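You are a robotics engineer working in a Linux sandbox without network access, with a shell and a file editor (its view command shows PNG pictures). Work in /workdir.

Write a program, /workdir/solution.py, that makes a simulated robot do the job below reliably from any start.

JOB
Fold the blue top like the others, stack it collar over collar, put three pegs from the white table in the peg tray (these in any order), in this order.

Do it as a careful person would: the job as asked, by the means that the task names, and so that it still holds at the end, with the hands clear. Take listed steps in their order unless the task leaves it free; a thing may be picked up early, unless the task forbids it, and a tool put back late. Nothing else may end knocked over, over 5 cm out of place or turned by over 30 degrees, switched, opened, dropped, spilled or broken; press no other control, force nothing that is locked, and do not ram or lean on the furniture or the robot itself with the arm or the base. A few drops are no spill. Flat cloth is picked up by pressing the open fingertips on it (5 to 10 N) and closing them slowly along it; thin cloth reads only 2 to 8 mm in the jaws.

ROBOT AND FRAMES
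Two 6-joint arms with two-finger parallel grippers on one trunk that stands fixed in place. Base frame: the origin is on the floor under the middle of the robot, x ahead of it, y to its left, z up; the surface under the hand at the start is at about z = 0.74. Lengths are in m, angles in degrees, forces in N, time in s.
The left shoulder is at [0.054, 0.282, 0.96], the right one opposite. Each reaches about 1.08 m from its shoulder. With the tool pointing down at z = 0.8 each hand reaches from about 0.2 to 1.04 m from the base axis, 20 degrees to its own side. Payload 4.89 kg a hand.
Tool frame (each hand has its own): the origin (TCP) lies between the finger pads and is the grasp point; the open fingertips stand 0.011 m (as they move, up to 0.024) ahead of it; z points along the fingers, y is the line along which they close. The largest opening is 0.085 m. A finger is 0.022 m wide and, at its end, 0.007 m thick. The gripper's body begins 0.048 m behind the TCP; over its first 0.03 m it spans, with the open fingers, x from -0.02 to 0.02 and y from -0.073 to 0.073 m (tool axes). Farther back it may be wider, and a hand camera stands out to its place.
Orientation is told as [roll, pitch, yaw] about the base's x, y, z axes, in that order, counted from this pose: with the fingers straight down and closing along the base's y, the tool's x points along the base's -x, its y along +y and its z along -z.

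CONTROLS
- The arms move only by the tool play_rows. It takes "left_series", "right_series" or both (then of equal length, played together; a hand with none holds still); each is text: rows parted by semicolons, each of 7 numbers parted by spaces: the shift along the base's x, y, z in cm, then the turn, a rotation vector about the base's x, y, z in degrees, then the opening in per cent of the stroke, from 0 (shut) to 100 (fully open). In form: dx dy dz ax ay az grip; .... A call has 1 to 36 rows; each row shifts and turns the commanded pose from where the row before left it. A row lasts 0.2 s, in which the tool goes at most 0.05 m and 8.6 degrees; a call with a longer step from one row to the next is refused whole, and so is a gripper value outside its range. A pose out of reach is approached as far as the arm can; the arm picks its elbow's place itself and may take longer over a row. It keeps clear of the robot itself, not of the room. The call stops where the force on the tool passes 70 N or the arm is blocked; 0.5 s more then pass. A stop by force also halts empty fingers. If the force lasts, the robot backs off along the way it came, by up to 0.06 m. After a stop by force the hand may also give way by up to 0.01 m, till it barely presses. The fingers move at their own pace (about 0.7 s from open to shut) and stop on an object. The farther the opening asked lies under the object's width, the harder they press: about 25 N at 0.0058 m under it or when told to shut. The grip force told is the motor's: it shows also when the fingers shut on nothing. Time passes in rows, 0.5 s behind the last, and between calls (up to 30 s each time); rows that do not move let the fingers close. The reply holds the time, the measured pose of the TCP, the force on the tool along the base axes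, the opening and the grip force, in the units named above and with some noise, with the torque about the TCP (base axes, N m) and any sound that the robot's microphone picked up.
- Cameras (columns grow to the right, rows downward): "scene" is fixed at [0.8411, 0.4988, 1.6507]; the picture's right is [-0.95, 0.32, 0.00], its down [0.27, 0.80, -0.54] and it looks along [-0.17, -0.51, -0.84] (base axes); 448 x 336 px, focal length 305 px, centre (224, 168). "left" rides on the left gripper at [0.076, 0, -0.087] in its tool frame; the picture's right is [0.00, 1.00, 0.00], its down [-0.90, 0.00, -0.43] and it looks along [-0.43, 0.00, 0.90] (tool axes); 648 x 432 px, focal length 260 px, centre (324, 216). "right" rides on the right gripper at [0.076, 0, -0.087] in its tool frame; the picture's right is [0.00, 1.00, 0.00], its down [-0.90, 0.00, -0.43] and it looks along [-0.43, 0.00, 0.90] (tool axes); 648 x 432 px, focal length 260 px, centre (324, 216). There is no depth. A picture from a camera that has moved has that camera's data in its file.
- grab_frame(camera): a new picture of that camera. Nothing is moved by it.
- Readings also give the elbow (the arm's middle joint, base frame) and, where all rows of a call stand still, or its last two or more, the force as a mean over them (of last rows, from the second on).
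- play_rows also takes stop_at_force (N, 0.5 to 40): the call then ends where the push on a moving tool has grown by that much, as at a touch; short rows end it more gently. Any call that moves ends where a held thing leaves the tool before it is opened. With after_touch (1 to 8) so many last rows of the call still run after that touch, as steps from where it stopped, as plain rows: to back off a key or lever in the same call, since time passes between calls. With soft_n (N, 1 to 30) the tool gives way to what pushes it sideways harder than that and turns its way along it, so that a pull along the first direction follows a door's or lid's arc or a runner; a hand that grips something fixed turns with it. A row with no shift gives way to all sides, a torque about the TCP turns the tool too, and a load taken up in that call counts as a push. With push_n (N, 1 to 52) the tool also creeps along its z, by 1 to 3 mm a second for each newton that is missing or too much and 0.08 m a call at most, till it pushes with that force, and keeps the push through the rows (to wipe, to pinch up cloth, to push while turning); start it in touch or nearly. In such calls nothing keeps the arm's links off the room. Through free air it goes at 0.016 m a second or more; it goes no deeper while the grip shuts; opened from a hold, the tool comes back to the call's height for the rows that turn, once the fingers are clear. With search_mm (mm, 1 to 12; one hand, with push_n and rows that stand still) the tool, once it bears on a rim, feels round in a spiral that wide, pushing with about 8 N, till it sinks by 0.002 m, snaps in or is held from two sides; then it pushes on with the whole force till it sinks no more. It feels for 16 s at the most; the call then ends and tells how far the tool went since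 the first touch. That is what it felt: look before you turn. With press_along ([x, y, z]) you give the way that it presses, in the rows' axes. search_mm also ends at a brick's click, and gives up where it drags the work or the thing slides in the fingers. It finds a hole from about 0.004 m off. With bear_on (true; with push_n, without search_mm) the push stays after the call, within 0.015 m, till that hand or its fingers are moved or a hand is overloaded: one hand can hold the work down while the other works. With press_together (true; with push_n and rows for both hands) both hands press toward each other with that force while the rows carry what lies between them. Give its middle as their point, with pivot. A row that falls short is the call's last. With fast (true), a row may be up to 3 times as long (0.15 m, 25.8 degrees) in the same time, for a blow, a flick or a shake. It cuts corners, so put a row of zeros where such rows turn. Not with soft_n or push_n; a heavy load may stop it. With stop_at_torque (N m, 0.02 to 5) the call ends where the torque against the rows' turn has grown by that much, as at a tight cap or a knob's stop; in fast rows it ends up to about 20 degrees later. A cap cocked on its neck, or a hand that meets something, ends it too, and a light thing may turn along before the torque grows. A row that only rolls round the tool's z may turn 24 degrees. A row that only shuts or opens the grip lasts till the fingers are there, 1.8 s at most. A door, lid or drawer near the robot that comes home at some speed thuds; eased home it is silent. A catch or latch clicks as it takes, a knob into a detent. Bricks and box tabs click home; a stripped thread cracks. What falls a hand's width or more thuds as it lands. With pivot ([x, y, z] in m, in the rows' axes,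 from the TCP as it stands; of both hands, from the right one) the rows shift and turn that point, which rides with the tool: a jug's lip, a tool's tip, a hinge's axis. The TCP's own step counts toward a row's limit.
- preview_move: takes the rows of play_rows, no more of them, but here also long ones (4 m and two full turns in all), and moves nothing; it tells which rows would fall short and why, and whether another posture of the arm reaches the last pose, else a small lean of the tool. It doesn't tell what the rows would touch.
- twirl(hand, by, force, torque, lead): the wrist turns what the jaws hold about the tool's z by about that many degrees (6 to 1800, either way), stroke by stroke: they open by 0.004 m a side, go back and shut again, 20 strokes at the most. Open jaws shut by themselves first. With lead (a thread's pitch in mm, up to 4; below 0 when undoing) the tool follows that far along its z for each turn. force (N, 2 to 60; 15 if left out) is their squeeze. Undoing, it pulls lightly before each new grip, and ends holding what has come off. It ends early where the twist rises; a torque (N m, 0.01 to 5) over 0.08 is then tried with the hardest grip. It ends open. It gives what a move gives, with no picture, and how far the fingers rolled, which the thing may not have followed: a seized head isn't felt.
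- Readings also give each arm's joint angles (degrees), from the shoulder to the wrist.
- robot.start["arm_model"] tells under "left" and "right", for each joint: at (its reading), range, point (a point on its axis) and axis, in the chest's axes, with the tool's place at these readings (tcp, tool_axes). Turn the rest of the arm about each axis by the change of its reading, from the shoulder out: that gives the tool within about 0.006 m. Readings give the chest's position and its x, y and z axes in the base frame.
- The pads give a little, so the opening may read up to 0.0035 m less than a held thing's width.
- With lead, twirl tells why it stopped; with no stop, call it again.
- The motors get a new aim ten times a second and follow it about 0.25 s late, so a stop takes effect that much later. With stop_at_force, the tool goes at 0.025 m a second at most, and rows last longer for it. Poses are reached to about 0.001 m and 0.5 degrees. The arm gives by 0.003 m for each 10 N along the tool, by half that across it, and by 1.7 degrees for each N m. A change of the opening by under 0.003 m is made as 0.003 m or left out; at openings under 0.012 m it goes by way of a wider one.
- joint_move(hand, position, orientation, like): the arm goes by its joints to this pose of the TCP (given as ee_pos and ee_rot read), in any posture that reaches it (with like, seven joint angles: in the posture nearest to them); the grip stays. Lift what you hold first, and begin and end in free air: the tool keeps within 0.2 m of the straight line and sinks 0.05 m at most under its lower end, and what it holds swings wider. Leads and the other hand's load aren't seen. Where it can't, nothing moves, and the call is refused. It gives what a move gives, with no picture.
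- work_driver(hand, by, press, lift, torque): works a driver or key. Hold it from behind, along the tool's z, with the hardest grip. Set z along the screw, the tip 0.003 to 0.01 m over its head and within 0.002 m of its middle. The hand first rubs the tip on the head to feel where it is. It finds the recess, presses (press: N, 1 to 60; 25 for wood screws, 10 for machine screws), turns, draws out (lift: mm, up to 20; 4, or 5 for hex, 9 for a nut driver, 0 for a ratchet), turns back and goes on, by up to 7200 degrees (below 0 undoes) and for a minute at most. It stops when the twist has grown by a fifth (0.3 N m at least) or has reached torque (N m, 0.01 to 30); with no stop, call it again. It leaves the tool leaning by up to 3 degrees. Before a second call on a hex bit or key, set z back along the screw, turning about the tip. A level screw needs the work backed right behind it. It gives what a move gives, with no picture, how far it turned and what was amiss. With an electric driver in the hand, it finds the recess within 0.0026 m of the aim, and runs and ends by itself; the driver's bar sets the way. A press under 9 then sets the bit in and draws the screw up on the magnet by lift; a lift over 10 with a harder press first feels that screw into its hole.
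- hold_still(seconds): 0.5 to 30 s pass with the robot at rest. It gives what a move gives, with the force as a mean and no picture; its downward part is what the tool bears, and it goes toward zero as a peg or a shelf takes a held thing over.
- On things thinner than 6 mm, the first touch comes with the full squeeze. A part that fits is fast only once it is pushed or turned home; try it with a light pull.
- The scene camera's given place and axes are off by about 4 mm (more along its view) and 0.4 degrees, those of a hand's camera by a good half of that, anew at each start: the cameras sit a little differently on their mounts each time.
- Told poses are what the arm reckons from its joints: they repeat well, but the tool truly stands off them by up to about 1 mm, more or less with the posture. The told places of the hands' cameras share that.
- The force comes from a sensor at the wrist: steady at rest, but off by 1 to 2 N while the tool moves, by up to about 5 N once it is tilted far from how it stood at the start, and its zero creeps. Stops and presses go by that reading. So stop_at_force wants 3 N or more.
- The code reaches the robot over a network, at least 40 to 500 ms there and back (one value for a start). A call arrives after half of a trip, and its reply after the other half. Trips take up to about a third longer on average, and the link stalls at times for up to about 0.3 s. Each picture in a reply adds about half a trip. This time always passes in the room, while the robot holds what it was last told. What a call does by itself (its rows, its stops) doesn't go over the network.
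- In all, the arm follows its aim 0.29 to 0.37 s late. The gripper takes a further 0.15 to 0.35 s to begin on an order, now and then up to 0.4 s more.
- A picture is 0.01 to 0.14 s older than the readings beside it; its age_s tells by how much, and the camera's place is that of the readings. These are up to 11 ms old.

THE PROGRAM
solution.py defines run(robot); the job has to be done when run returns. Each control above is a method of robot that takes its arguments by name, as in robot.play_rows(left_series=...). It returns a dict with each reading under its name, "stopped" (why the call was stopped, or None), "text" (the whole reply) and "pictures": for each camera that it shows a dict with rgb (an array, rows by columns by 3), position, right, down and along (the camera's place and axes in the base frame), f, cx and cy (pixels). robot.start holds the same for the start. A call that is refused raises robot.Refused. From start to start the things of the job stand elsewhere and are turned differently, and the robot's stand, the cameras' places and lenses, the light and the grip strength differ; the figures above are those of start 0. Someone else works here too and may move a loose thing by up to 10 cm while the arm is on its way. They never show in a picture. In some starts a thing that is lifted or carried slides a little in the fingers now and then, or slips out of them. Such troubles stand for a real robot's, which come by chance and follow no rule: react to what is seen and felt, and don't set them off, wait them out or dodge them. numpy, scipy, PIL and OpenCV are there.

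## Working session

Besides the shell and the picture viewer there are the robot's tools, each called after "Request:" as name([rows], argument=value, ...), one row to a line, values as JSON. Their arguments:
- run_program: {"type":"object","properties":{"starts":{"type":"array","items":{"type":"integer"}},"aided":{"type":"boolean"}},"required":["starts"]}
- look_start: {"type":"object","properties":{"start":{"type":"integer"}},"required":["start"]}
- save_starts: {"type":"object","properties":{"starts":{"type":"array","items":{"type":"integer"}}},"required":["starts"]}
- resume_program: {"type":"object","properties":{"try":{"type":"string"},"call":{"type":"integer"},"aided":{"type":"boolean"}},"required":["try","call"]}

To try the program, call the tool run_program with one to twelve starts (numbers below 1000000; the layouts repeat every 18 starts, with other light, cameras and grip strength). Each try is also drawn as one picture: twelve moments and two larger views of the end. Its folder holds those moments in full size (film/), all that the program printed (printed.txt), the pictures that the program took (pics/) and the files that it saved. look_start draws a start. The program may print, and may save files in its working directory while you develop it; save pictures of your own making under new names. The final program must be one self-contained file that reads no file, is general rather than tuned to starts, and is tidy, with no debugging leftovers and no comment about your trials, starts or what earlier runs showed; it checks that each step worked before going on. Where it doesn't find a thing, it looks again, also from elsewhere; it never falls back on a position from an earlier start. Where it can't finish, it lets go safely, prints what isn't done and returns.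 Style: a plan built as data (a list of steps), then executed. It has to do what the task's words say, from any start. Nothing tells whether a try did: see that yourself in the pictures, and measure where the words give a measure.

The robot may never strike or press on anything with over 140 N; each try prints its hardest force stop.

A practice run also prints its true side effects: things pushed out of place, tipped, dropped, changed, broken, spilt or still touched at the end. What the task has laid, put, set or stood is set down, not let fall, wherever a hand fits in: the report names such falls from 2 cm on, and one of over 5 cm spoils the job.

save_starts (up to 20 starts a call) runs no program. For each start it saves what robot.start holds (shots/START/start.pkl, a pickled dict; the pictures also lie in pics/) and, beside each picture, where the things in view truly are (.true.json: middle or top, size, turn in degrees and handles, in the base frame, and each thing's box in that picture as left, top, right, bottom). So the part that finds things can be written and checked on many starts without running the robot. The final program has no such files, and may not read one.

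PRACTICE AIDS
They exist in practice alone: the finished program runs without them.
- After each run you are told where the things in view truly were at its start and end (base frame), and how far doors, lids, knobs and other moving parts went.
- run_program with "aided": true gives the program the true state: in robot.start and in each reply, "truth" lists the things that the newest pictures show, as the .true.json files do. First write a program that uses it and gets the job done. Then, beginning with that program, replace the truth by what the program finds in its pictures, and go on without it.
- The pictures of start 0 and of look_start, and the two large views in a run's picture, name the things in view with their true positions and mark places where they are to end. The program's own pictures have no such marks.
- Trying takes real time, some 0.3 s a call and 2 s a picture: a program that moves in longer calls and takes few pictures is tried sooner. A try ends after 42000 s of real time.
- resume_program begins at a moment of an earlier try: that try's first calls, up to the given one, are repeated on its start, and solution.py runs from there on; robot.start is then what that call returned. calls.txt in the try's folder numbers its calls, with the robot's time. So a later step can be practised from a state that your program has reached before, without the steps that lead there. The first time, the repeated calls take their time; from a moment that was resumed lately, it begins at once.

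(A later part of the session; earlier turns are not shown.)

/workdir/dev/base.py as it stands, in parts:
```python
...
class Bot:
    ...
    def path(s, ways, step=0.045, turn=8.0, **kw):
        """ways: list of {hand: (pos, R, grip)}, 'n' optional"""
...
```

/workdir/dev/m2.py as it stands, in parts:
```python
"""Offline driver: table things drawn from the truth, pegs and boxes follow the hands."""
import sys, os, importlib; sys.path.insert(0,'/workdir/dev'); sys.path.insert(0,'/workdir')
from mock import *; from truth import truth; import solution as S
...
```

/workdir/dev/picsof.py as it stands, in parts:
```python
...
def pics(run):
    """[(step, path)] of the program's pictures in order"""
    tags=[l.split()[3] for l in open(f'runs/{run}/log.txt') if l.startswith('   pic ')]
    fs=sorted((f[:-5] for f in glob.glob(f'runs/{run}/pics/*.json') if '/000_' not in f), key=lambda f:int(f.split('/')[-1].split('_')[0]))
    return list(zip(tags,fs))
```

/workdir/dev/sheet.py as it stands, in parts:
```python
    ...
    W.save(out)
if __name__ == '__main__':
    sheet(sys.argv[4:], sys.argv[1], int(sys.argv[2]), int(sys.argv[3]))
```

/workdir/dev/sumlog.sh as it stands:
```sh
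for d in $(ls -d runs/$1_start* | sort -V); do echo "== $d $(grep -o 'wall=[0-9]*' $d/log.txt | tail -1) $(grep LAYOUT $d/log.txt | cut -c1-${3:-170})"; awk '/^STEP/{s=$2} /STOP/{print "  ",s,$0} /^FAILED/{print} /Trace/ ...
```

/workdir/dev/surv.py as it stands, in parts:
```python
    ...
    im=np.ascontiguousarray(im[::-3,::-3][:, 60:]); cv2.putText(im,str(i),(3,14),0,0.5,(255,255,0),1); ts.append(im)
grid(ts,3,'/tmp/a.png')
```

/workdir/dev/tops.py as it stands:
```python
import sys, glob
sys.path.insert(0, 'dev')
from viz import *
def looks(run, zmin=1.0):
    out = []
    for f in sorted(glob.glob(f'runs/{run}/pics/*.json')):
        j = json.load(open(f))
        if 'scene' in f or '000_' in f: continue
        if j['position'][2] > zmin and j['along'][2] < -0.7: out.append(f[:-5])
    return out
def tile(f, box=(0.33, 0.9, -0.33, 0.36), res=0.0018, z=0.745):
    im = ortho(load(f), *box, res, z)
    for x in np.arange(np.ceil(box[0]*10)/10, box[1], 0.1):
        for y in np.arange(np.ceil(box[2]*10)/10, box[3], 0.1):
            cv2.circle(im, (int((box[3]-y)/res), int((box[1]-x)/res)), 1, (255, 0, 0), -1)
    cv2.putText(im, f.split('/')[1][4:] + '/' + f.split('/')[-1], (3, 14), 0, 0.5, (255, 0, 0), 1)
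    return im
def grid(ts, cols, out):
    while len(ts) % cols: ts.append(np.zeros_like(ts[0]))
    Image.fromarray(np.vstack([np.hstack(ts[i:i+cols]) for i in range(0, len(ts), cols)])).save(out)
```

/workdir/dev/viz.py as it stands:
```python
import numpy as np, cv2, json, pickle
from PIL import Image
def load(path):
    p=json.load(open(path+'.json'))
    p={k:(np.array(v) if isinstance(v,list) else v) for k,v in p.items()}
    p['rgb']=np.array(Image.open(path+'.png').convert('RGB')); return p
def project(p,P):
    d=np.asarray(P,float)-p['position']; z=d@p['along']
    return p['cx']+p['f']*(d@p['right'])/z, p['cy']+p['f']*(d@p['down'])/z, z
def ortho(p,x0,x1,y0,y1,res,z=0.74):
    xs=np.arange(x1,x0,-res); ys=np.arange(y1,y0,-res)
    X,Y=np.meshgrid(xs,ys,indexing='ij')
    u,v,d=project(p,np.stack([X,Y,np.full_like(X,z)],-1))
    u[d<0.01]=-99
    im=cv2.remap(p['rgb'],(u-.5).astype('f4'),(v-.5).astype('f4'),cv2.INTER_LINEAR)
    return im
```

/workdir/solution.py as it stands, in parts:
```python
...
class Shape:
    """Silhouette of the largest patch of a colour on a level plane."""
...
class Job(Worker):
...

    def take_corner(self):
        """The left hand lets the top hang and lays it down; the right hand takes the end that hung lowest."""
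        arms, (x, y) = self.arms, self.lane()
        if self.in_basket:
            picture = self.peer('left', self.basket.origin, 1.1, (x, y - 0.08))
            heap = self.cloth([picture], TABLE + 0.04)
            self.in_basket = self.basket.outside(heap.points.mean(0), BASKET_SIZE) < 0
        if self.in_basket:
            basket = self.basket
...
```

```bash
cd /workdir; sh dev/sumlog.sh 014 200 50 | grep -v "^  *take_corner\|FAILED take_corner the blue" | head -50; cat > dev/st.py <<'E'
import sys,re; sys.path.insert(0,'/workdir/dev'); sys.path.insert(0,'/workdir')
from tops import *; from picsof import pics
import solution as S
def sees(run):
    """[(step, z, [paths], line)]"""
    P=pics(run); out=[]; n=0
    for l in open(f'runs/{run}/log.txt'):
        if l.startswith('   pic '): n+=1
        if l.startswith('   see '):
            w=l.split(); k=int(w[3]); out.append((w[1],float(w[5]),[p for _,p in P[n-k:n]],l.strip()))
    return out
def view(paths,z,size=(0.62,0.66),res=0.0024,tag='',centre=None):
    Ps=[load(p) for p in paths]
    if centre is None:
        s=S.Shape(Ps,S.blue,z); centre=(s.points.min(0)+s.points.max(0))/2 if s.area else np.array([.6,0])
    box=(centre[0]-size[0]/2,centre[0]-size[0]/2+size[0]-1e-6,centre[1]-size[1]/2,centre[1]-size[1]/2+size[1]-1e-6)
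    T=[ortho(p,*box,res,z).astype('f4') for p in Ps]
    T=[t*200/np.percentile(p['rgb'].reshape(-1,3),75,axis=0) for t,p in zip(T,Ps)]
    if len(T)==2: w=T[0].shape[1]//2; im=np.hstack([T[0][:,:w],T[1][:,w:]])
    else: im=T[0]
    im=np.ascontiguousarray(np.clip(im,0,255).astype('u1'))
    for x in np.arange(np.ceil(box[0]*10)/10, box[1], 0.1):
        for y in np.arange(np.ceil(box[2]*10)/10, box[3], 0.1):
            cv2.circle(im, (int((box[3]-y)/res), int((box[1]-x)/res)), 1, (255, 0, 0), -1)
    cv2.putText(im,tag,(3,12),0,0.42,(255,0,0),1); return im
if __name__=='__main__':
    # st.py run starts steps cols res [size]
    run,starts,steps,cols,res=sys.argv[1],sys.argv[2].split(','),sys.argv[3].split(','),int(sys.argv[4]),float(sys.argv[5]); size=tuple(map(float,sys.argv[6].split(','))) if len(sys.argv)>6 else (0.62,0.66); ts=[]
    for s in starts:
        L=[x for x in sees(f'{run}_start{s}') if any(x[0].startswith(t) for t in steps) and not (x[0]=='take_corner' and x[1]>0.77)][:int(sys.argv[7]) if len(sys.argv)>7 else 99]
        row=[view(p,z,size,res,f'{s} {t}') for t,z,p,_ in L]
        if len(steps)>1:
            while len(row)%cols or not row: row.append(np.zeros((int(np.ceil(size[0]/res-1e-3)),int(np.ceil(size[1]/res-1e-3)),3),'u1'))
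        ts+=row
    h,w=ts[0].shape[:2]; grid([cv2.resize(t,(w,h)) for t in ts],cols,'/tmp/a.png')
E
python3 dev/st.py 014 0,1,2,3,5,6 take_sleeves,lay_by,fold_ 6 0.0029 0.62,0.66 6
```

```text
== runs/014_start0 wall=7074 LAYOUT 0 ('s', 'top', 25, 0.88, 0.048) edge [0.598
 park_pegs mv t=43.2 | r [0.656, -0.4, 0.828, -40, -0, 0.0] w0.0088 STOP stopped in row 2 (right hand): the held thing left the tool; the commanded pose is now the measured one
== runs/014_start1 wall=6846 LAYOUT 1 ('h', 'top', 25, 0.84, 0.06) edge [0.35, 
== runs/014_start2 wall=6764 LAYOUT 2 ('s', 'middle', 25, 0.92, 0.048) edge [0.
== runs/014_start3 wall=7143 LAYOUT 3 ('s', 'top', 0, 0.84, 0.06) edge [0.248, 
 fold_in_half mv t=214.9 | l [0.505, 0.283, 0.754, -90, -0, -12.0] w0.0055 | r [0.418, 0.14, 0.757, 90, -0, 12.0] w0.0043 STOP stopped in row 24 (left hand): the held thing left the tool; the commande
== runs/014_start5 wall=6666 LAYOUT 5 ('h', 'top', 0, 0.88, 0.048) edge [0.546,
== runs/014_start6 wall=5912 LAYOUT 6 ('h', 'middle', 25, 0.86, 0.06) edge [0.1
FAILED take_corner the left hand lost its hold
FAILED take_sleeves the second sleeve does not show
FAILED take_sleeves the second sleeve does not show
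== runs/014_start8 wall=6961 LAYOUT 8 ('s', 'top', 25, 0.86, 0.04) edge [0.304,
== runs/014_start9 wall=7259 LAYOUT 9 ('s', 'top', 40, 0.92, 0.06) edge [0.35, 
== runs/014_start11 wall=6597 LAYOUT 11 ('s', 'middle', 0, 0.84, 0.048) edge [0.
== runs/014_start13 wall=7015 LAYOUT 13 ('h', 'top', 40, 0.88, 0.04) edge [0.352
== runs/014_start14 wall=5007 LAYOUT 14 ('s', 'top', 25, 0.86, 0.06) edge [0.644
FAILED take_sleeves the second sleeve does not show
== runs/014_start16 wall=6843 LAYOUT 16 ('h', 'middle', 0, 0.92, 0.048) edge [0.
```

View /tmp/a.png

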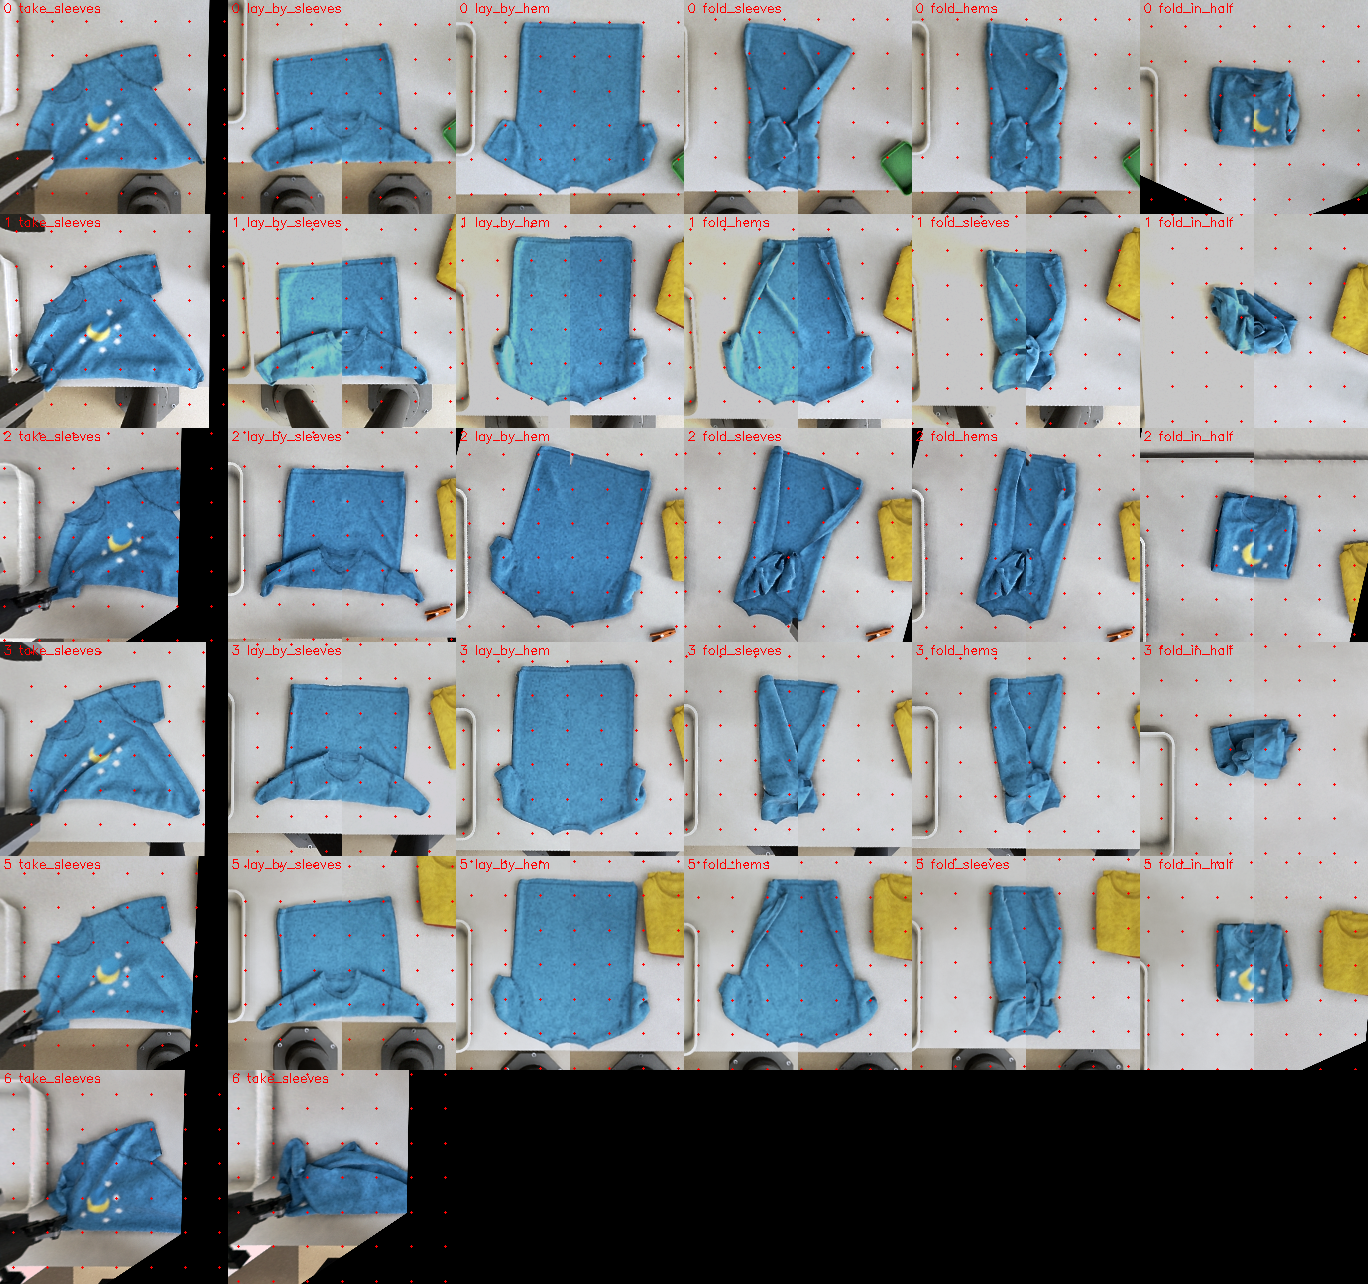

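```bash
cd /workdir; python3 dev/st.py 014 8,9,11,13,16,14 take_sleeves,lay_by,fold_ 6 0.0029 0.62,0.66 6
```

```text
(no output)
```

View /tmp/a.png

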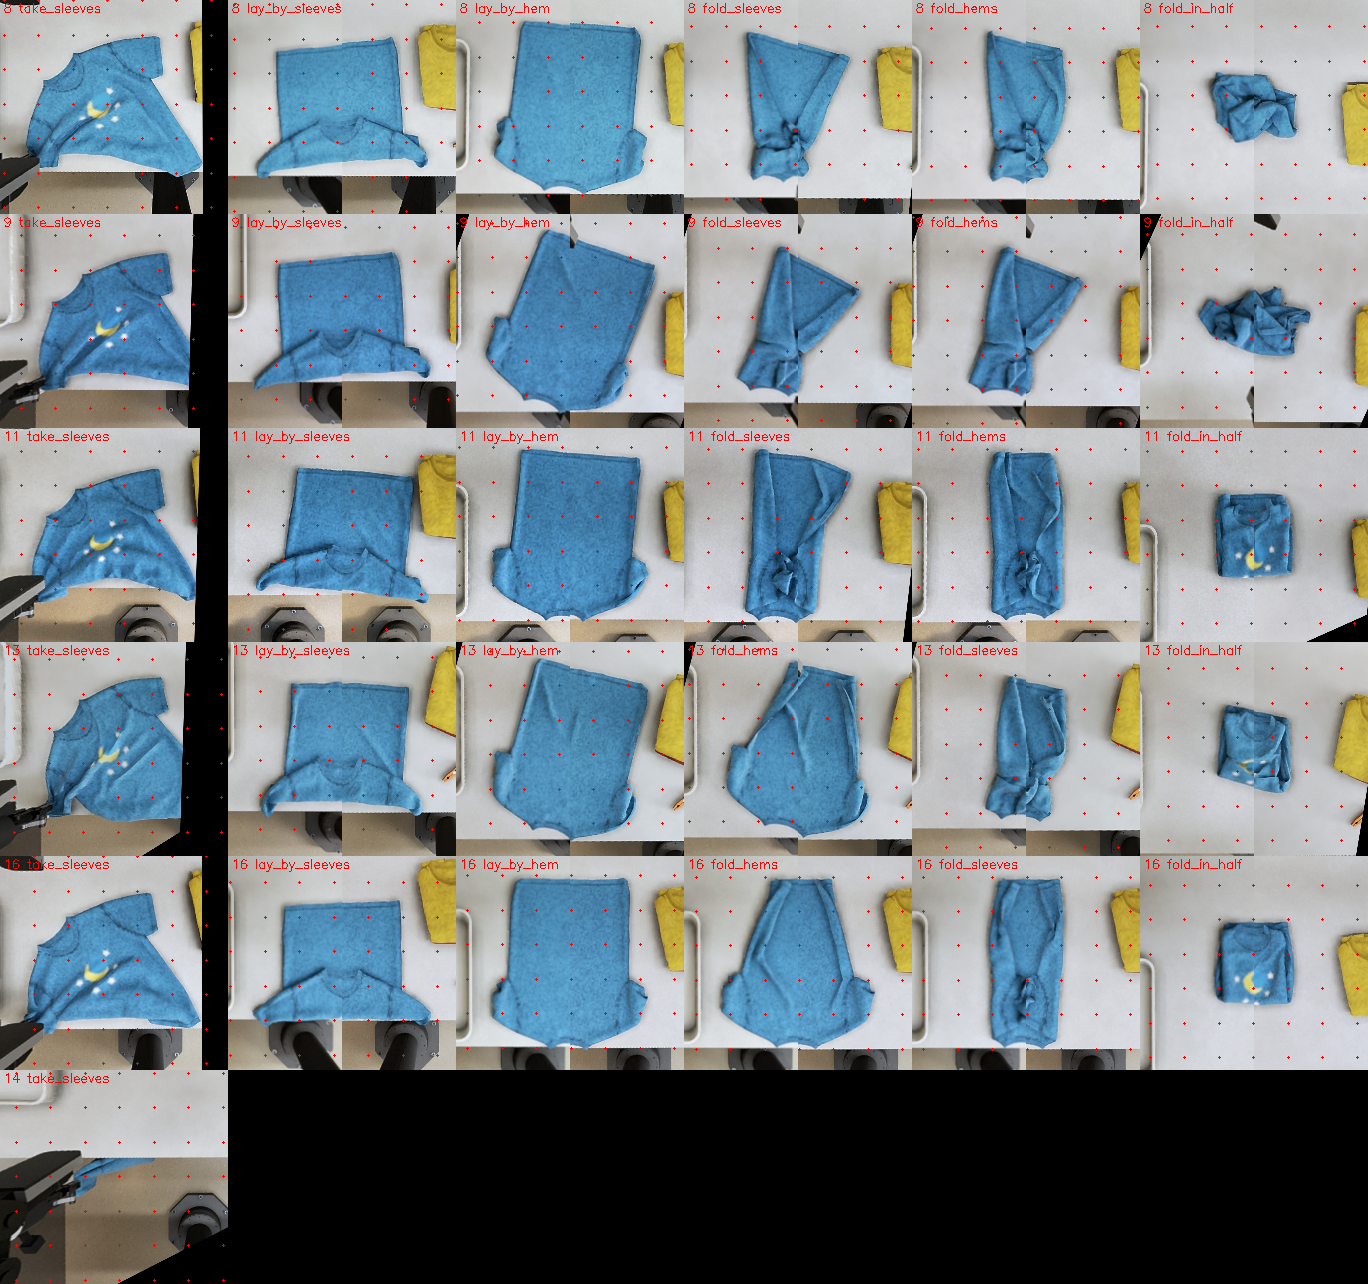

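```bash
cd /workdir; ls; ls src dev; cat build.sh; wc -l src/*; cat src/a_arms.py
```

```text
build.sh
dev
pics
runs
shots
solution.py
src
start0
dev:
base.py
core.py
e1.py
e2.py
e3.py
e4.py
e5.py
e6.py
fake.py
harness.py
m2.py
mock.py
picsof.py
r1.py
sheet.py
st.py
stages.py
sumlog.sh
surv.py
tops.py
truth.py
viz.py

src:
a_arms.py
b_vision.py
c_layout.py
d_job.py
cd /workdir; cat src/a_arms.py src/b_vision.py src/c_layout.py src/d_job.py "$@" > solution.py
  229 src/a_arms.py
  274 src/b_vision.py
   71 src/c_layout.py
  661 src/d_job.py
 1235 total
import math
from collections import Counter
from dataclasses import dataclass

import cv2
import numpy as np
from scipy import ndimage
from scipy.optimize import minimize
from scipy.spatial.transform import Rotation

HANDS = ('left', 'right')
SIDE = {'left': 1.0, 'right': -1.0}
TABLE = 0.74            # height of the table top
TABLE_SIZE = np.array([0.72, 1.5])
BASKET_SIZE, BASKET_RIM = np.array([0.34, 0.27]), TABLE + 0.055
TRAY_SIZE, TRAY_RIM = np.array([0.12, 0.10]), TABLE + 0.04
FOLDED_SIZE, PILE_TOP = np.array([0.244, 0.215]), TABLE + 0.041
PEGS = 3
STROKE = 0.085          # largest opening of the jaws
TIP = 0.024             # shut fingertips ahead of the TCP
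LEAST_SPAN, EASY_SPAN, FULL_SPAN = 0.17, 0.8, 0.811   # shoulder to wrist; the stretched arm makes 0.817
DOWN = np.diag([-1.0, 1.0, -1.0])
X, Y = np.array([1.0, 0.0]), np.array([0.0, 1.0])


def unit(v):
    v = np.asarray(v, float)
    return v / np.linalg.norm(v)


def angle(v):
    return math.degrees(math.atan2(v[1], v[0]))


def direction(degrees):
    return np.array([math.cos(math.radians(degrees)), math.sin(math.radians(degrees))])


def normal(v):
    """v turned a quarter turn anticlockwise."""
    return np.array([-v[1], v[0]])


def wrap(degrees, period=360):
    return (degrees + period / 2) % period - period / 2


def other(hand):
    return 'right' if hand == 'left' else 'left'


def rotation(yaw, lean):
    """Tool axes for a yaw and a lean (the level way the fingers point, times degrees)."""
    swing = Rotation.from_rotvec([lean[1], -lean[0], 0], degrees=True)
    return (swing * Rotation.from_euler('z', yaw, degrees=True)).as_matrix() @ DOWN


def heading(hand, p):
    """Way of the arm's plane when its wrist stands over p."""
    d = np.array([p[0] - 0.06, p[1] - 0.42 * SIDE[hand]])
    return angle(d) + SIDE[hand] * math.degrees(math.asin(min(1.0, 0.134 / np.linalg.norm(d))))


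def span(hand, tip, lean):
    """Shoulder-to-wrist distance that a fingertip place and lean need."""
    z = rotation(0, lean)[:, 2]
    wrist = np.asarray(tip) - (0.242 + TIP) * z
    ahead = direction(heading(hand, wrist))
    joint = wrist - 0.1 * unit(np.cross(z, np.append(normal(ahead), 0)))
    return math.hypot((joint[:2] - [0.06, 0.42 * SIDE[hand]]) @ ahead, joint[2] - 0.96)


def most_lean(z):
    """Largest lean that keeps the camera and the wrist off the table with the fingertips at height z."""
    return np.interp(z - TABLE, [0.0, 0.02, 0.15], [36, 42, 70])


def lean_to_reach(hand, tip, lean=(0, 0), way=None):
    """The given lean, changed along way (by default outward) until the arm is neither too stretched nor too bent at tip."""
    way = direction(heading(hand, tip)) if way is None else way
    lean = np.asarray(lean, float)
    while span(hand, tip, lean) > EASY_SPAN and np.linalg.norm(lean + way) <= most_lean(tip[2]):
        lean = lean + way
    while span(hand, tip, lean) < LEAST_SPAN and np.linalg.norm(lean - way) <= most_lean(tip[2]):
        lean = lean - way
    return lean


def reaches(hand, xy, z):
    return span(hand, [*xy, z], direction(heading(hand, xy)) * most_lean(z)) < FULL_SPAN


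def pulled_in(hand, xy, z, way):
    """xy, moved along way as far as it takes to bring it within reach."""
    return next((xy + way * s for s in np.arange(0, 0.4, 0.005) if reaches(hand, xy + way * s, z)), xy)


def distance(hand, points):
    """Level distance from the arm's first axis."""
    return np.linalg.norm(np.asarray(points) - [0.06, 0.42 * SIDE[hand]], axis=-1)


def flat_grip(hand, xy, z, across, lean):
    """Line of the jaws (as near to across as reach allows) and a lean that keeps both fingertips level."""
    options = []
    for turn in range(-90, 91, 10):
        line = direction(angle(across) + turn)
        way = normal(line) * np.sign(normal(line) @ direction(heading(hand, xy)))
        tilt = lean_to_reach(hand, [*xy, z], way * (way @ lean), way)
        needed = span(hand, [*xy, z], tilt)
        short = max(0.0, needed - EASY_SPAN, LEAST_SPAN - needed)
        options.append((3000 * short + abs(turn) + np.linalg.norm(tilt - lean), line, tilt))
    return min(options, key=lambda option: option[0])[1:]


def fingertip_lead(opening):
    """How far the fingertips stand ahead of the TCP."""
    return 0.011 + 0.93 * (math.sqrt(0.0571 ** 2 - (opening / 2 - 0.005) ** 2) - 0.043)


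def jaw_yaw(across, near):
    """Of the two yaws that close the jaws along across, the one nearer to near."""
    return near + wrap(angle(across) - 90 - near, 180)


@dataclass
class To:
    """A waypoint of the shut fingertips; what is left out stays as it was."""
    xy: object = None
    z: float = None
    yaw: float = None
    lean: object = None     # the arm leans farther outward where reach calls for it
    jaws: float = None
    rows: int = 1
    step: float = 0.047
    rigid: bool = False     # no lean is added


class Arms:
    """Turns waypoints into rows and keeps the newest readings."""

    def __init__(self, robot):
        self.robot = robot
        self.reading = dict(robot.start)
        self.aim = {h: self.measured(h, self.width(h)) for h in HANDS}
        self.lean = {h: (0.0, 0.0) for h in HANDS}

    def width(self, hand):
        return self.reading[hand + '_grip_width']

    def force(self, hand):
        return np.array(self.reading[hand + '_force'], float)

    def xy(self, hand):
        return self.aim[hand][:2].copy()

    def z(self, hand):
        return self.aim[hand][2]

    def yaw(self, hand):
        return self.aim[hand][3]

    def measured(self, hand, jaws):
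        """Pose from the readings: fingertips x, y, z, yaw, lean x, lean y, opening."""
        turn = Rotation.from_euler('xyz', self.reading[hand + '_ee_rot'], degrees=True).as_matrix()
        z = -turn[:, 2]
        tip = np.array(self.reading[hand + '_ee_pos']) + TIP * z
        lean = z[:2] / max(np.linalg.norm(z[:2]), 1e-9) * math.degrees(math.acos(np.clip(-z[2], -1, 1)))
        spin = (rotation(0, lean) @ DOWN).T @ turn
        ahead = heading(hand, tip)
        return np.array([*tip, ahead + wrap(angle(spin[:, 0]) - ahead), *lean, jaws])

    def resolve(self, hand, before, to):
        pose = before.copy()
        for index, value in ((slice(0, 2), to.xy), (2, to.z), (3, to.yaw), (6, to.jaws)):
            if value is not None:
                pose[index] = value
        if to.lean is not None:
            self.lean[hand] = to.lean
        pose[4:6] = self.lean[hand] if to.rigid else lean_to_reach(hand, pose[:3], self.lean[hand])
        return pose

    @staticmethod
    def row(a, b):
        ra, rb = rotation(a[3], a[4:6]), rotation(b[3], b[4:6])
        shift = b[:3] - a[:3] - TIP * (rb[:, 2] - ra[:, 2])
        turn = Rotation.from_matrix(rb @ ra.T).as_rotvec(degrees=True)
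        return np.array([*shift * 100, *turn, np.clip(b[6] / STROKE * 100, 0, 100)])

    def move(self, ways, **options):
        """Plays {hand: [To, ...]}, the hands in step. Returns why it stopped early, or None."""
        poses = {h: [self.aim[h]] for h in ways}
        for i in range(max(map(len, ways.values()))):
            tos = {h: w[i] if i < len(w) else To() for h, w in ways.items()}
            ends = {h: (poses[h][-1], self.resolve(h, poses[h][-1], tos[h])) for h in ways}
            count = max(t.rows for t in tos.values())
            for h, (a, b) in ends.items():
                parts = np.linspace(a, b, 7)
                rows = np.array([self.row(p, q) for p, q in zip(parts, parts[1:])]) * 6
                count = max(count, math.ceil(np.linalg.norm(rows[:, :3], axis=1).max() / 100 / tos[h].step),
                            math.ceil(np.linalg.norm(rows[:, 3:6], axis=1).max() / 8.3))
            for h, (a, b) in ends.items():
                poses[h] += list(np.linspace(a, b, count + 1)[1:])
        total = len(next(iter(poses.values()))) - 1
        for first in range(0, total, 36):
            parts = {h: p[first:first + 37] for h, p in poses.items()}
            series = {h + '_series': '; '.join(' '.join('%.4f' % v for v in self.row(a, b)) for a, b in zip(p, p[1:]))
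                      for h, p in parts.items()}
            try:
                reply = self.robot.play_rows(**series, **options)
            except self.robot.Refused as refusal:
                return str(refusal)
            self.reading.update(reply)
            stopped = reply['stopped']
            for h, p in parts.items():
                now = self.measured(h, p[-1][6])
                off = self.row(now, p[-1])
                astray = np.linalg.norm(off[:3]) > 1.2 or np.linalg.norm(off[3:6]) > 4
                self.aim[h] = now if reply['stopped'] or astray else p[-1]
                if astray and not stopped:
                    stopped = 'the %s hand fell short' % h
            if stopped:
                return stopped
        return None

    def picture(self, camera):
        reply = self.robot.grab_frame(camera=camera)
        self.reading.update(reply)
        return dict(reply['pictures'][camera], jaws_open=self.width(camera) > 0.075)
```

```bash
cd /workdir; cat src/b_vision.py; cat src/c_layout.py
```

```text
# ---------------------------------------------------------------- seeing

class Frame:
    """A place and a turn on the table: u is its first axis, v lies to the left of it."""

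    def __init__(self, origin, turn):
        self.origin, self.turn = np.asarray(origin, float), turn
        self.u = direction(turn)
        self.v = normal(self.u)

    def at(self, a, b):
        return self.origin + np.multiply.outer(a, self.u) + np.multiply.outer(b, self.v)

    def local(self, points):
        return (np.asarray(points) - self.origin) @ np.array([self.u, self.v]).T

    def outside(self, points, size):
        """Distance of points from a rectangle of this size round the origin, negative within."""
        beyond = np.abs(self.local(points)) - np.asarray(size) / 2
        return np.linalg.norm(np.maximum(beyond, 0), axis=-1) + np.minimum(beyond.max(-1), 0)


def rectangle(size):
    """Closed anticlockwise outline."""
    return np.array([(1, -1), (1, 1), (-1, 1), (-1, -1), (1, -1)]) * np.asarray(size) / 2


def along_outline(corners, spacing=0.008):
    """Evenly spread points of an outline, and the way to the left at each."""
    ends = np.asarray(corners, float)
    parts = [np.linspace(a, b, max(2, int(np.linalg.norm(b - a) / spacing)), endpoint=False) for a, b in zip(ends, ends[1:])]
    points = np.vstack(parts)
    return points, np.array([unit(normal(d)) for d in np.gradient(points, axis=0)])


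CELL = 0.002
GRID = np.stack(np.meshgrid(np.arange(0.1, 1.45, CELL), np.arange(-1.0, 1.4, CELL), indexing='ij'), -1).astype('f4')

# Half of the open gripper as a hand's camera sees it, in focal lengths from the picture's centre.
GRIPPER = np.array([(-2.0, 1.2), (-1.25, 0.66), (-0.96, 0.44), (-0.68, 0.42), (-0.49, 0.16), (-0.42, 0.125),
                    (-0.305, 0.14), (-0.305, 0.29), (-0.41, 0.52), (-0.42, 0.66)])


def sample(image, points):
    """Values of an image on GRID at points of the table."""
    cells = np.moveaxis((np.asarray(points) - GRID[0, 0]) / CELL, -1, 0)
    return ndimage.map_coordinates(image, cells, order=1, mode='nearest')


def unhidden(picture):
    """Pixels of a hand's picture that its gripper leaves free."""
    outline = np.vstack([GRIPPER, GRIPPER[::-1] * [-1, 1]])
    if not picture.get('jaws_open', True):
        outline = cv2.convexHull(outline.astype('f4'))[:, 0]
    outline = outline * picture['f'] + [picture['cx'], picture['cy']]
    return cv2.fillPoly(np.ones(picture['rgb'].shape[:2], 'f4'), [outline.astype('i4')], 0)


def top_view(picture, z):
    """The white-balanced picture laid on the level plane at height z, and where it is in view."""
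    axes = np.array([picture['right'], picture['down'], picture['along']])
    rays = GRID @ axes[:, :2].T.astype('f4') + (axes @ ([0, 0, z] - np.asarray(picture['position']))).astype('f4')
    pixels = picture['f'] * rays[..., :2] / np.maximum(rays[..., 2:], 1e-3) + [picture['cx'] - 0.5, picture['cy'] - 0.5]
    pixels = pixels.astype('f4')
    rgb = cv2.GaussianBlur(picture['rgb'].astype('f4'), (0, 0), 0.7)
    some = rgb[::4, ::4].reshape(-1, 3)
    order = np.argsort(some.sum(1))
    white = np.median(some[order[int(0.6 * len(order)):int(0.9 * len(order))]], axis=0)
    seen = cv2.remap(unhidden(picture), pixels, None, cv2.INTER_LINEAR) > 0.99
    return cv2.remap(rgb / white, pixels, None, cv2.INTER_LINEAR), seen


def excess(a, b):
    return (a - b) / (a + b + 0.1)


# For each colour a measure that is about 0 on the table and about 1 on the thing.
def blue(r, g, b):
    return np.minimum(excess(b, r), 3 * excess(b, g) + 0.25) / 0.31


def yellow(r, g, b):
    return np.minimum(excess(g, b) / 0.44, (0.2 - np.abs(excess(r, g) - 0.04)) / 0.12)


def green(r, g, b):
    return np.minimum(excess(g, r) / 0.35, excess(g, b) / 0.27)


def orange(r, g, b):
    return np.minimum(excess(r, g) / 0.22, excess(r, b) / 0.5)


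def colour_map(pictures, colour, z):
    """How far each cell of GRID has the colour (0 to 1), the nearest camera counting most, and where it was seen."""
    total, weight = np.zeros(GRID.shape[:2]), np.zeros(GRID.shape[:2])
    for picture in pictures:
        rgb, seen = top_view(picture, z)
        level = colour(*cv2.split(rgb))
        strong = seen & (level > 0.55)
        if strong.sum() > 1500:
            around = seen & ~strong & (cv2.blur(strong.astype('f4'), (25, 25)) > 0.01)
            low, high = np.median(level[around]), np.median(level[strong])
            level = (level - low) / (high - low)
        trust = seen / (0.1 ** 2 + ((GRID - picture['position'][:2]) ** 2).sum(-1)) ** 2
        total += trust * np.clip(level, -2, 1)
        weight += trust
    return total / np.maximum(weight, 1e-9), weight > 0


class Shape:
    """Silhouette of the largest patch of a colour on a level plane."""

    def __init__(self, pictures, colour, z, within=True):
        level, self.seen = colour_map(pictures, colour, z)
        labels, _ = ndimage.label((level > 0.4) & within)
        patch = (labels == 1 + np.argmax(np.bincount(labels.ravel(), minlength=2)[1:])).astype('u1')
        rims = cv2.findContours(patch, cv2.RETR_EXTERNAL, cv2.CHAIN_APPROX_NONE)[0]
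        filled = cv2.drawContours(patch, rims, -1, 1, cv2.FILLED)
        self.mask = filled > 0
        self.points = GRID[self.mask].astype(float)
        self.area = len(self.points) * CELL ** 2
        self.marks = GRID[self.mask & (level < -0.4)]
        self.rim = rims[0][:, 0, ::-1] * CELL + GRID[0, 0] if rims else np.zeros((0, 2))
        self.depth = (cv2.distanceTransform(filled, cv2.DIST_L2, 5) - cv2.distanceTransform(1 - filled, cv2.DIST_L2, 5)) * CELL

    def inside(self, points):
        """Distance from the outline, positive within."""
        return sample(self.depth, np.atleast_2d(points))

    def whole(self):
        """Whether all of the outline was in view."""
        return self.area > 0 and self.seen[self.depth > -0.006].all()

    def extreme(self, way, near=None, radius=0.05):
        """The point of the outline (within radius of near) that stands out farthest along way."""
        rim = self.rim
        if near is not None:
            distance = np.linalg.norm(rim - near, axis=1)
            rim = rim[distance < max(radius, distance.min() + 0.02)]
        score = rim @ unit(way)
        best = rim[score > score.max() - 0.003]
        return best[np.argmin(np.linalg.norm(best - best.mean(0), axis=1))]

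    def inward(self, point):
        """The way into the shape from a point of its outline."""
        return unit(self.points[np.linalg.norm(self.points - point, axis=1) < 0.035].mean(0) - point)

    def fit(self, outline, turns):
        """Best place for an outline that has the shape to its left: (frame, share of it that fits)."""
        points, inward = along_outline(outline)
        middle = points.mean(0)
        probes = np.vstack([points + 0.008 * inward, points - 0.008 * inward]) - middle
        wanted = np.repeat([0.008, -0.008], len(points))

        def misses(turn, places):
            return np.abs(self.inside(places[:, None] + Frame((0, 0), turn).at(*probes.T)) - wanted)

        def cost(turn, places):
            return np.minimum(misses(turn, places), 0.025).mean(1)

        low, high = self.rim.min(0), self.rim.max(0) + 0.001
        places = np.mgrid[low[0]:high[0]:0.016, low[1]:high[1]:0.016].reshape(2, -1).T
        coarse = []
        for turn in turns:
            costs = cost(turn, places)
            coarse.append((costs.min(), turn, *places[costs.argmin()]))
        frame = polish(cost, [c[1:] for c in sorted(coarse)[:3]])
        share = (misses(frame.turn, frame.origin[None]) < 0.012).mean()
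        return Frame(frame.at(*-middle), frame.turn), share

    def box(self, along):
        """Frame of the smallest rectangle round the shape, its first axis nearest to along, and its size."""
        corners = cv2.boxPoints(cv2.minAreaRect(self.rim.astype('f4')))
        turn = angle(along) + wrap(angle(corners[1] - corners[0]) - angle(along), 90)
        local = Frame((0, 0), turn).local(self.points)
        low, high = np.percentile(local, [1, 99], axis=0)
        return Frame(Frame((0, 0), turn).at(*(low + high) / 2), turn), (high - low) / 0.98


def polish(cost, guesses):
    """The frame of least cost(turn, places) near the guesses (turn, x, y)."""
    fits = [minimize(lambda q: cost(q[0] * 300, q[None, 1:])[0], [turn / 300, x, y], method='Nelder-Mead',
                     options={'initial_simplex': [turn / 300, x, y] + np.eye(4, 3) * 0.006, 'xatol': 3e-4, 'fatol': 1})
            for turn, x, y in guesses]
    best = min(fits, key=lambda f: f.fun).x
    return Frame(best[1:], best[0] * 300)


def find_table(pictures, things):
    """The table's near edge (x) and left end (y): the straight edges that enclose the given points."""
    low, high = np.min(things, axis=0), np.max(things, axis=0)
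    views = [top_view(picture, TABLE) for picture in pictures]
    found = []
    for axis in (0, 1):
        places, across = (GRID[:, 0, 0], GRID[0, :, 1]) if axis == 0 else (GRID[0, :, 1], GRID[:, 0, 0])
        first, last = (low[1], high[1]) if axis == 0 else (found[0], found[0] + TABLE_SIZE[0])
        band = (across > first) & (across < last)
        strength = np.zeros(len(places))
        for rgb, seen in views:
            rgb, seen = np.moveaxis(rgb, axis, 0)[:, band], np.moveaxis(seen, axis, 0)[:, band]
            steps = np.abs(cv2.blur(np.roll(rgb, 2, 0) - np.roll(rgb, -2, 0), (15, 1))).sum(-1)
            valid = np.roll(seen, 3, 0) & np.roll(seen, -3, 0)
            rows = valid.sum(1) > 60
            line = np.nanmedian(np.where(valid, steps, np.nan)[rows], axis=1)
            strength[rows] = np.maximum(strength[rows], np.log1p(line / 0.03))
        score = np.sqrt(strength) + np.sqrt(np.interp(places + TABLE_SIZE[axis], places, strength))
        score[(places > low[axis] - 0.04) | (places + TABLE_SIZE[axis] < high[axis] + 0.1)] = -1
        found.append(float(places[score.argmax()]))
    return found[0], found[1] + TABLE_SIZE[1]


def find_basket(pictures, near):
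    """Frame of the basket, from the bright line of its rim, or None; u runs along its long side."""
    points, inward = along_outline(rectangle(BASKET_SIZE), 0.02)
    straight = (np.abs(points) < BASKET_SIZE / 2 - 0.035).any(1)
    points, inward = points[straight], inward[straight] * 0.008
    views = [top_view(picture, BASKET_RIM) for picture in pictures]
    greys = [np.where(seen, np.log(rgb.mean(-1) + 0.05), np.nan) for rgb, seen in views]

    def cost(turn, places):
        spots = [places[:, None] + Frame((0, 0), turn).at(*(points + k * inward).T) for k in (0, 1, -1)]
        steps = [on - beside for on, *sides in ([sample(grey, s) for s in spots] for grey in greys) for beside in sides]
        return -np.tanh(np.nan_to_num(steps) / 0.05).mean((0, 2))

    places = near + np.mgrid[-0.12:0.121:0.005, -0.12:0.121:0.005].reshape(2, -1).T
    coarse = []
    for turn in range(-90, 90, 3):
        costs = cost(turn, places)
        coarse.append((costs.min(), turn, *places[costs.argmin()]))
    frame = polish(cost, [c[1:] for c in sorted(coarse)[:4]])
    return frame if cost(frame.turn, frame.origin[None])[0] < -0.45 else None


def find_pile(pictures, within, rough=False):
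    """Frame of the pile, u pointing to the end with the collar, or None."""
    top = Shape(pictures, yellow, PILE_TOP - 0.006, within)
    if top.area < 0.4 * FOLDED_SIZE.prod() or not (rough or top.whole()):
        return None
    outline = rectangle(FOLDED_SIZE - 0.016)
    frame, _ = top.fit(outline, range(-90, 90, 10))
    rgb, seen = top_view(min(pictures, key=lambda p: np.linalg.norm(p['position'][:2] - frame.origin)), PILE_TOP)
    grey = cv2.GaussianBlur(rgb.mean(-1), (0, 0), 1)
    seams = np.where(seen & (top.depth > 0.018), cv2.GaussianBlur(grey, (0, 0), 4) / np.maximum(grey, 0.01), 1)
    a, b = np.mgrid[0.03:0.1:CELL, -0.04:0.04:CELL]
    turn = max(frame.turn + np.arange(4) * 90, key=lambda t: sample(seams, Frame(frame.origin, t).at(a, b)).max(0).mean())
    return top.fit(outline, [wrap(turn)])[0]


def find_tray(pictures, within, rough=False):
    """Frame of the peg tray, u along its long side, or None."""
    tray = Shape(pictures, green, TRAY_RIM - 0.002, within)
    if tray.area < 0.25 * TRAY_SIZE.prod() or not (rough or tray.whole()):
        return None
    return tray.fit(rectangle(TRAY_SIZE), range(-90, 90, 10))[0]


def find_pegs(pictures, ground, within, least=0.4):
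    """Frames of the pegs that lie within the given cells, u along their length."""
    level, _ = colour_map(pictures, orange, ground + 0.011)
    mask = (level > least) & within
    labels, count = ndimage.label(cv2.dilate(mask.astype('u1'), np.ones((5, 5))))
    pegs = []
    for label in range(1, count + 1):
        points = GRID[mask & (labels == label)].astype(float)
        if len(points) < 60:
            continue
        turn = angle(np.linalg.svd(points - points.mean(0), full_matrices=False)[2][0])
        low, high = np.percentile(Frame((0, 0), turn).local(points), [2, 98], axis=0)
        if 0.045 < (high - low)[0] < 0.105 and 0.008 < (high - low)[1] < 0.045:
            pegs.append(Frame(Frame((0, 0), turn).at(*(low + high) / 2), turn))
    return pegs


# ---------------------------------------------------------------- the top's pattern and the room it needs

# Half of the flat top's outline: distance below the tips of the collar, distance from the middle.
NECK, SHOULDER, CUFF_TOP, CUFF_LOW = (0.0, 0.056), (0.049, 0.153), (0.13, 0.272), (0.212, 0.2)
ARMPIT, HEM = (0.199, 0.173), (0.478, 0.17)
HALF = np.array([(HEM[0], 0.0), HEM, ARMPIT, CUFF_LOW, CUFF_TOP, (0.082, 0.215), SHOULDER, (0.016, 0.072), NECK, (0.014, 0.0)])


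def half(side, points=HALF):
    """Those points on the given side of the pattern, ordered anticlockwise."""
    return (np.asarray(points) * [1, side])[::int(side)]


WHOLE = np.vstack([half(1), half(-1)[1:]])
FLANK = np.vstack([[(0.36, HEM[1])], HALF[2:]])
SKIRT = np.array([(0.3, -HEM[1]), (HEM[0], -HEM[1]), HEM, (0.3, HEM[1])])


def cells_of(corners):
    """Cells of GRID inside a polygon."""
    pixels = np.round((np.asarray(corners) - GRID[0, 0]) / CELL)[:, ::-1].astype('i4')
    return cv2.fillPoly(np.zeros(GRID.shape[:2], 'u1'), [pixels], 1) > 0


def footprint(frame, size):
    return cells_of(frame.at(*rectangle(size).T))


def swept(*polygons):
    """Cells of GRID that a thing covers on its straight way between these places."""
    return cells_of(cv2.convexHull(np.vstack(polygons).astype('f4'))[:, 0])


def clearance(taken):
    """Distance of each cell of GRID from the taken ones."""
    return cv2.distanceTransform((~taken).astype('u1'), cv2.DIST_L2, 5) * CELL


def nearest_cell(allowed, point):
    cells = GRID[allowed].astype(float)
    return cells[np.linalg.norm(cells - point, axis=1).argmin()] if len(cells) else None


def folding_place(edge, pile, taken):
    """Frame for the flat top, collar towards the robot: left of the pile, clear of what is taken, in reach of both hands."""
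    free = clearance(taken)
    outline = along_outline(WHOLE, 0.03)[0]
    necks = np.mgrid[0.3:0.8:0.01, pile.origin[1] + 0.25:0.8:0.01].reshape(2, -1).T
    options = []
    for turn in range(-20, 21, 5):
        def spots(points):
            return necks[:, None] + Frame((0, 0), turn).at(*np.asarray(points).T)

        far = np.max([distance(h, spots(half(SIDE[h], [(0.458, 0.148), (0.42, 0.05), (0.14, -0.04)]))).max(1) for h in HANDS], axis=0)
        cramped = np.maximum(0, 0.29 - spots([(0, -0.148), (0, 0.148)])[..., 0].min(1))
        cramped += np.maximum(0, 0.3 - distance('left', spots([(0.04, 0.08)]))[:, 0])
        overhang = np.maximum(0, edge + 0.025 - spots([(0.02, -0.08), (0.02, 0.08), (0.1, -0.272), (0.1, 0.272)])[..., 0].min(1))
        crowded = np.maximum(0, 0.03 - sample(free, spots(outline)).min(1))
        cost = (np.maximum(far, 0.9) + 4 * np.maximum(0, far - 1.05) + 2 * overhang + 10 * (cramped + crowded)
                + 0.001 * abs(turn) + 0.02 * np.linalg.norm(necks - [edge + 0.06, pile.origin[1]], axis=1))
        options.append((cost.min(), Frame(necks[cost.argmin()], turn)))
    return min(options, key=lambda option: option[0])[1]


def spreading_place(edge, taken):
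    """Frame, square to the table, of the line on which the held edge of the top is laid while it is spread."""
    x = max(edge + 0.03, 0.35)
    things = GRID[taken & (GRID[..., 0] < x + 0.42)]
    return Frame((x, np.max(things[:, 1] + np.where(things[:, 0] < x + 0.12, 0.28, 0.21), initial=0.0)), 0)
```

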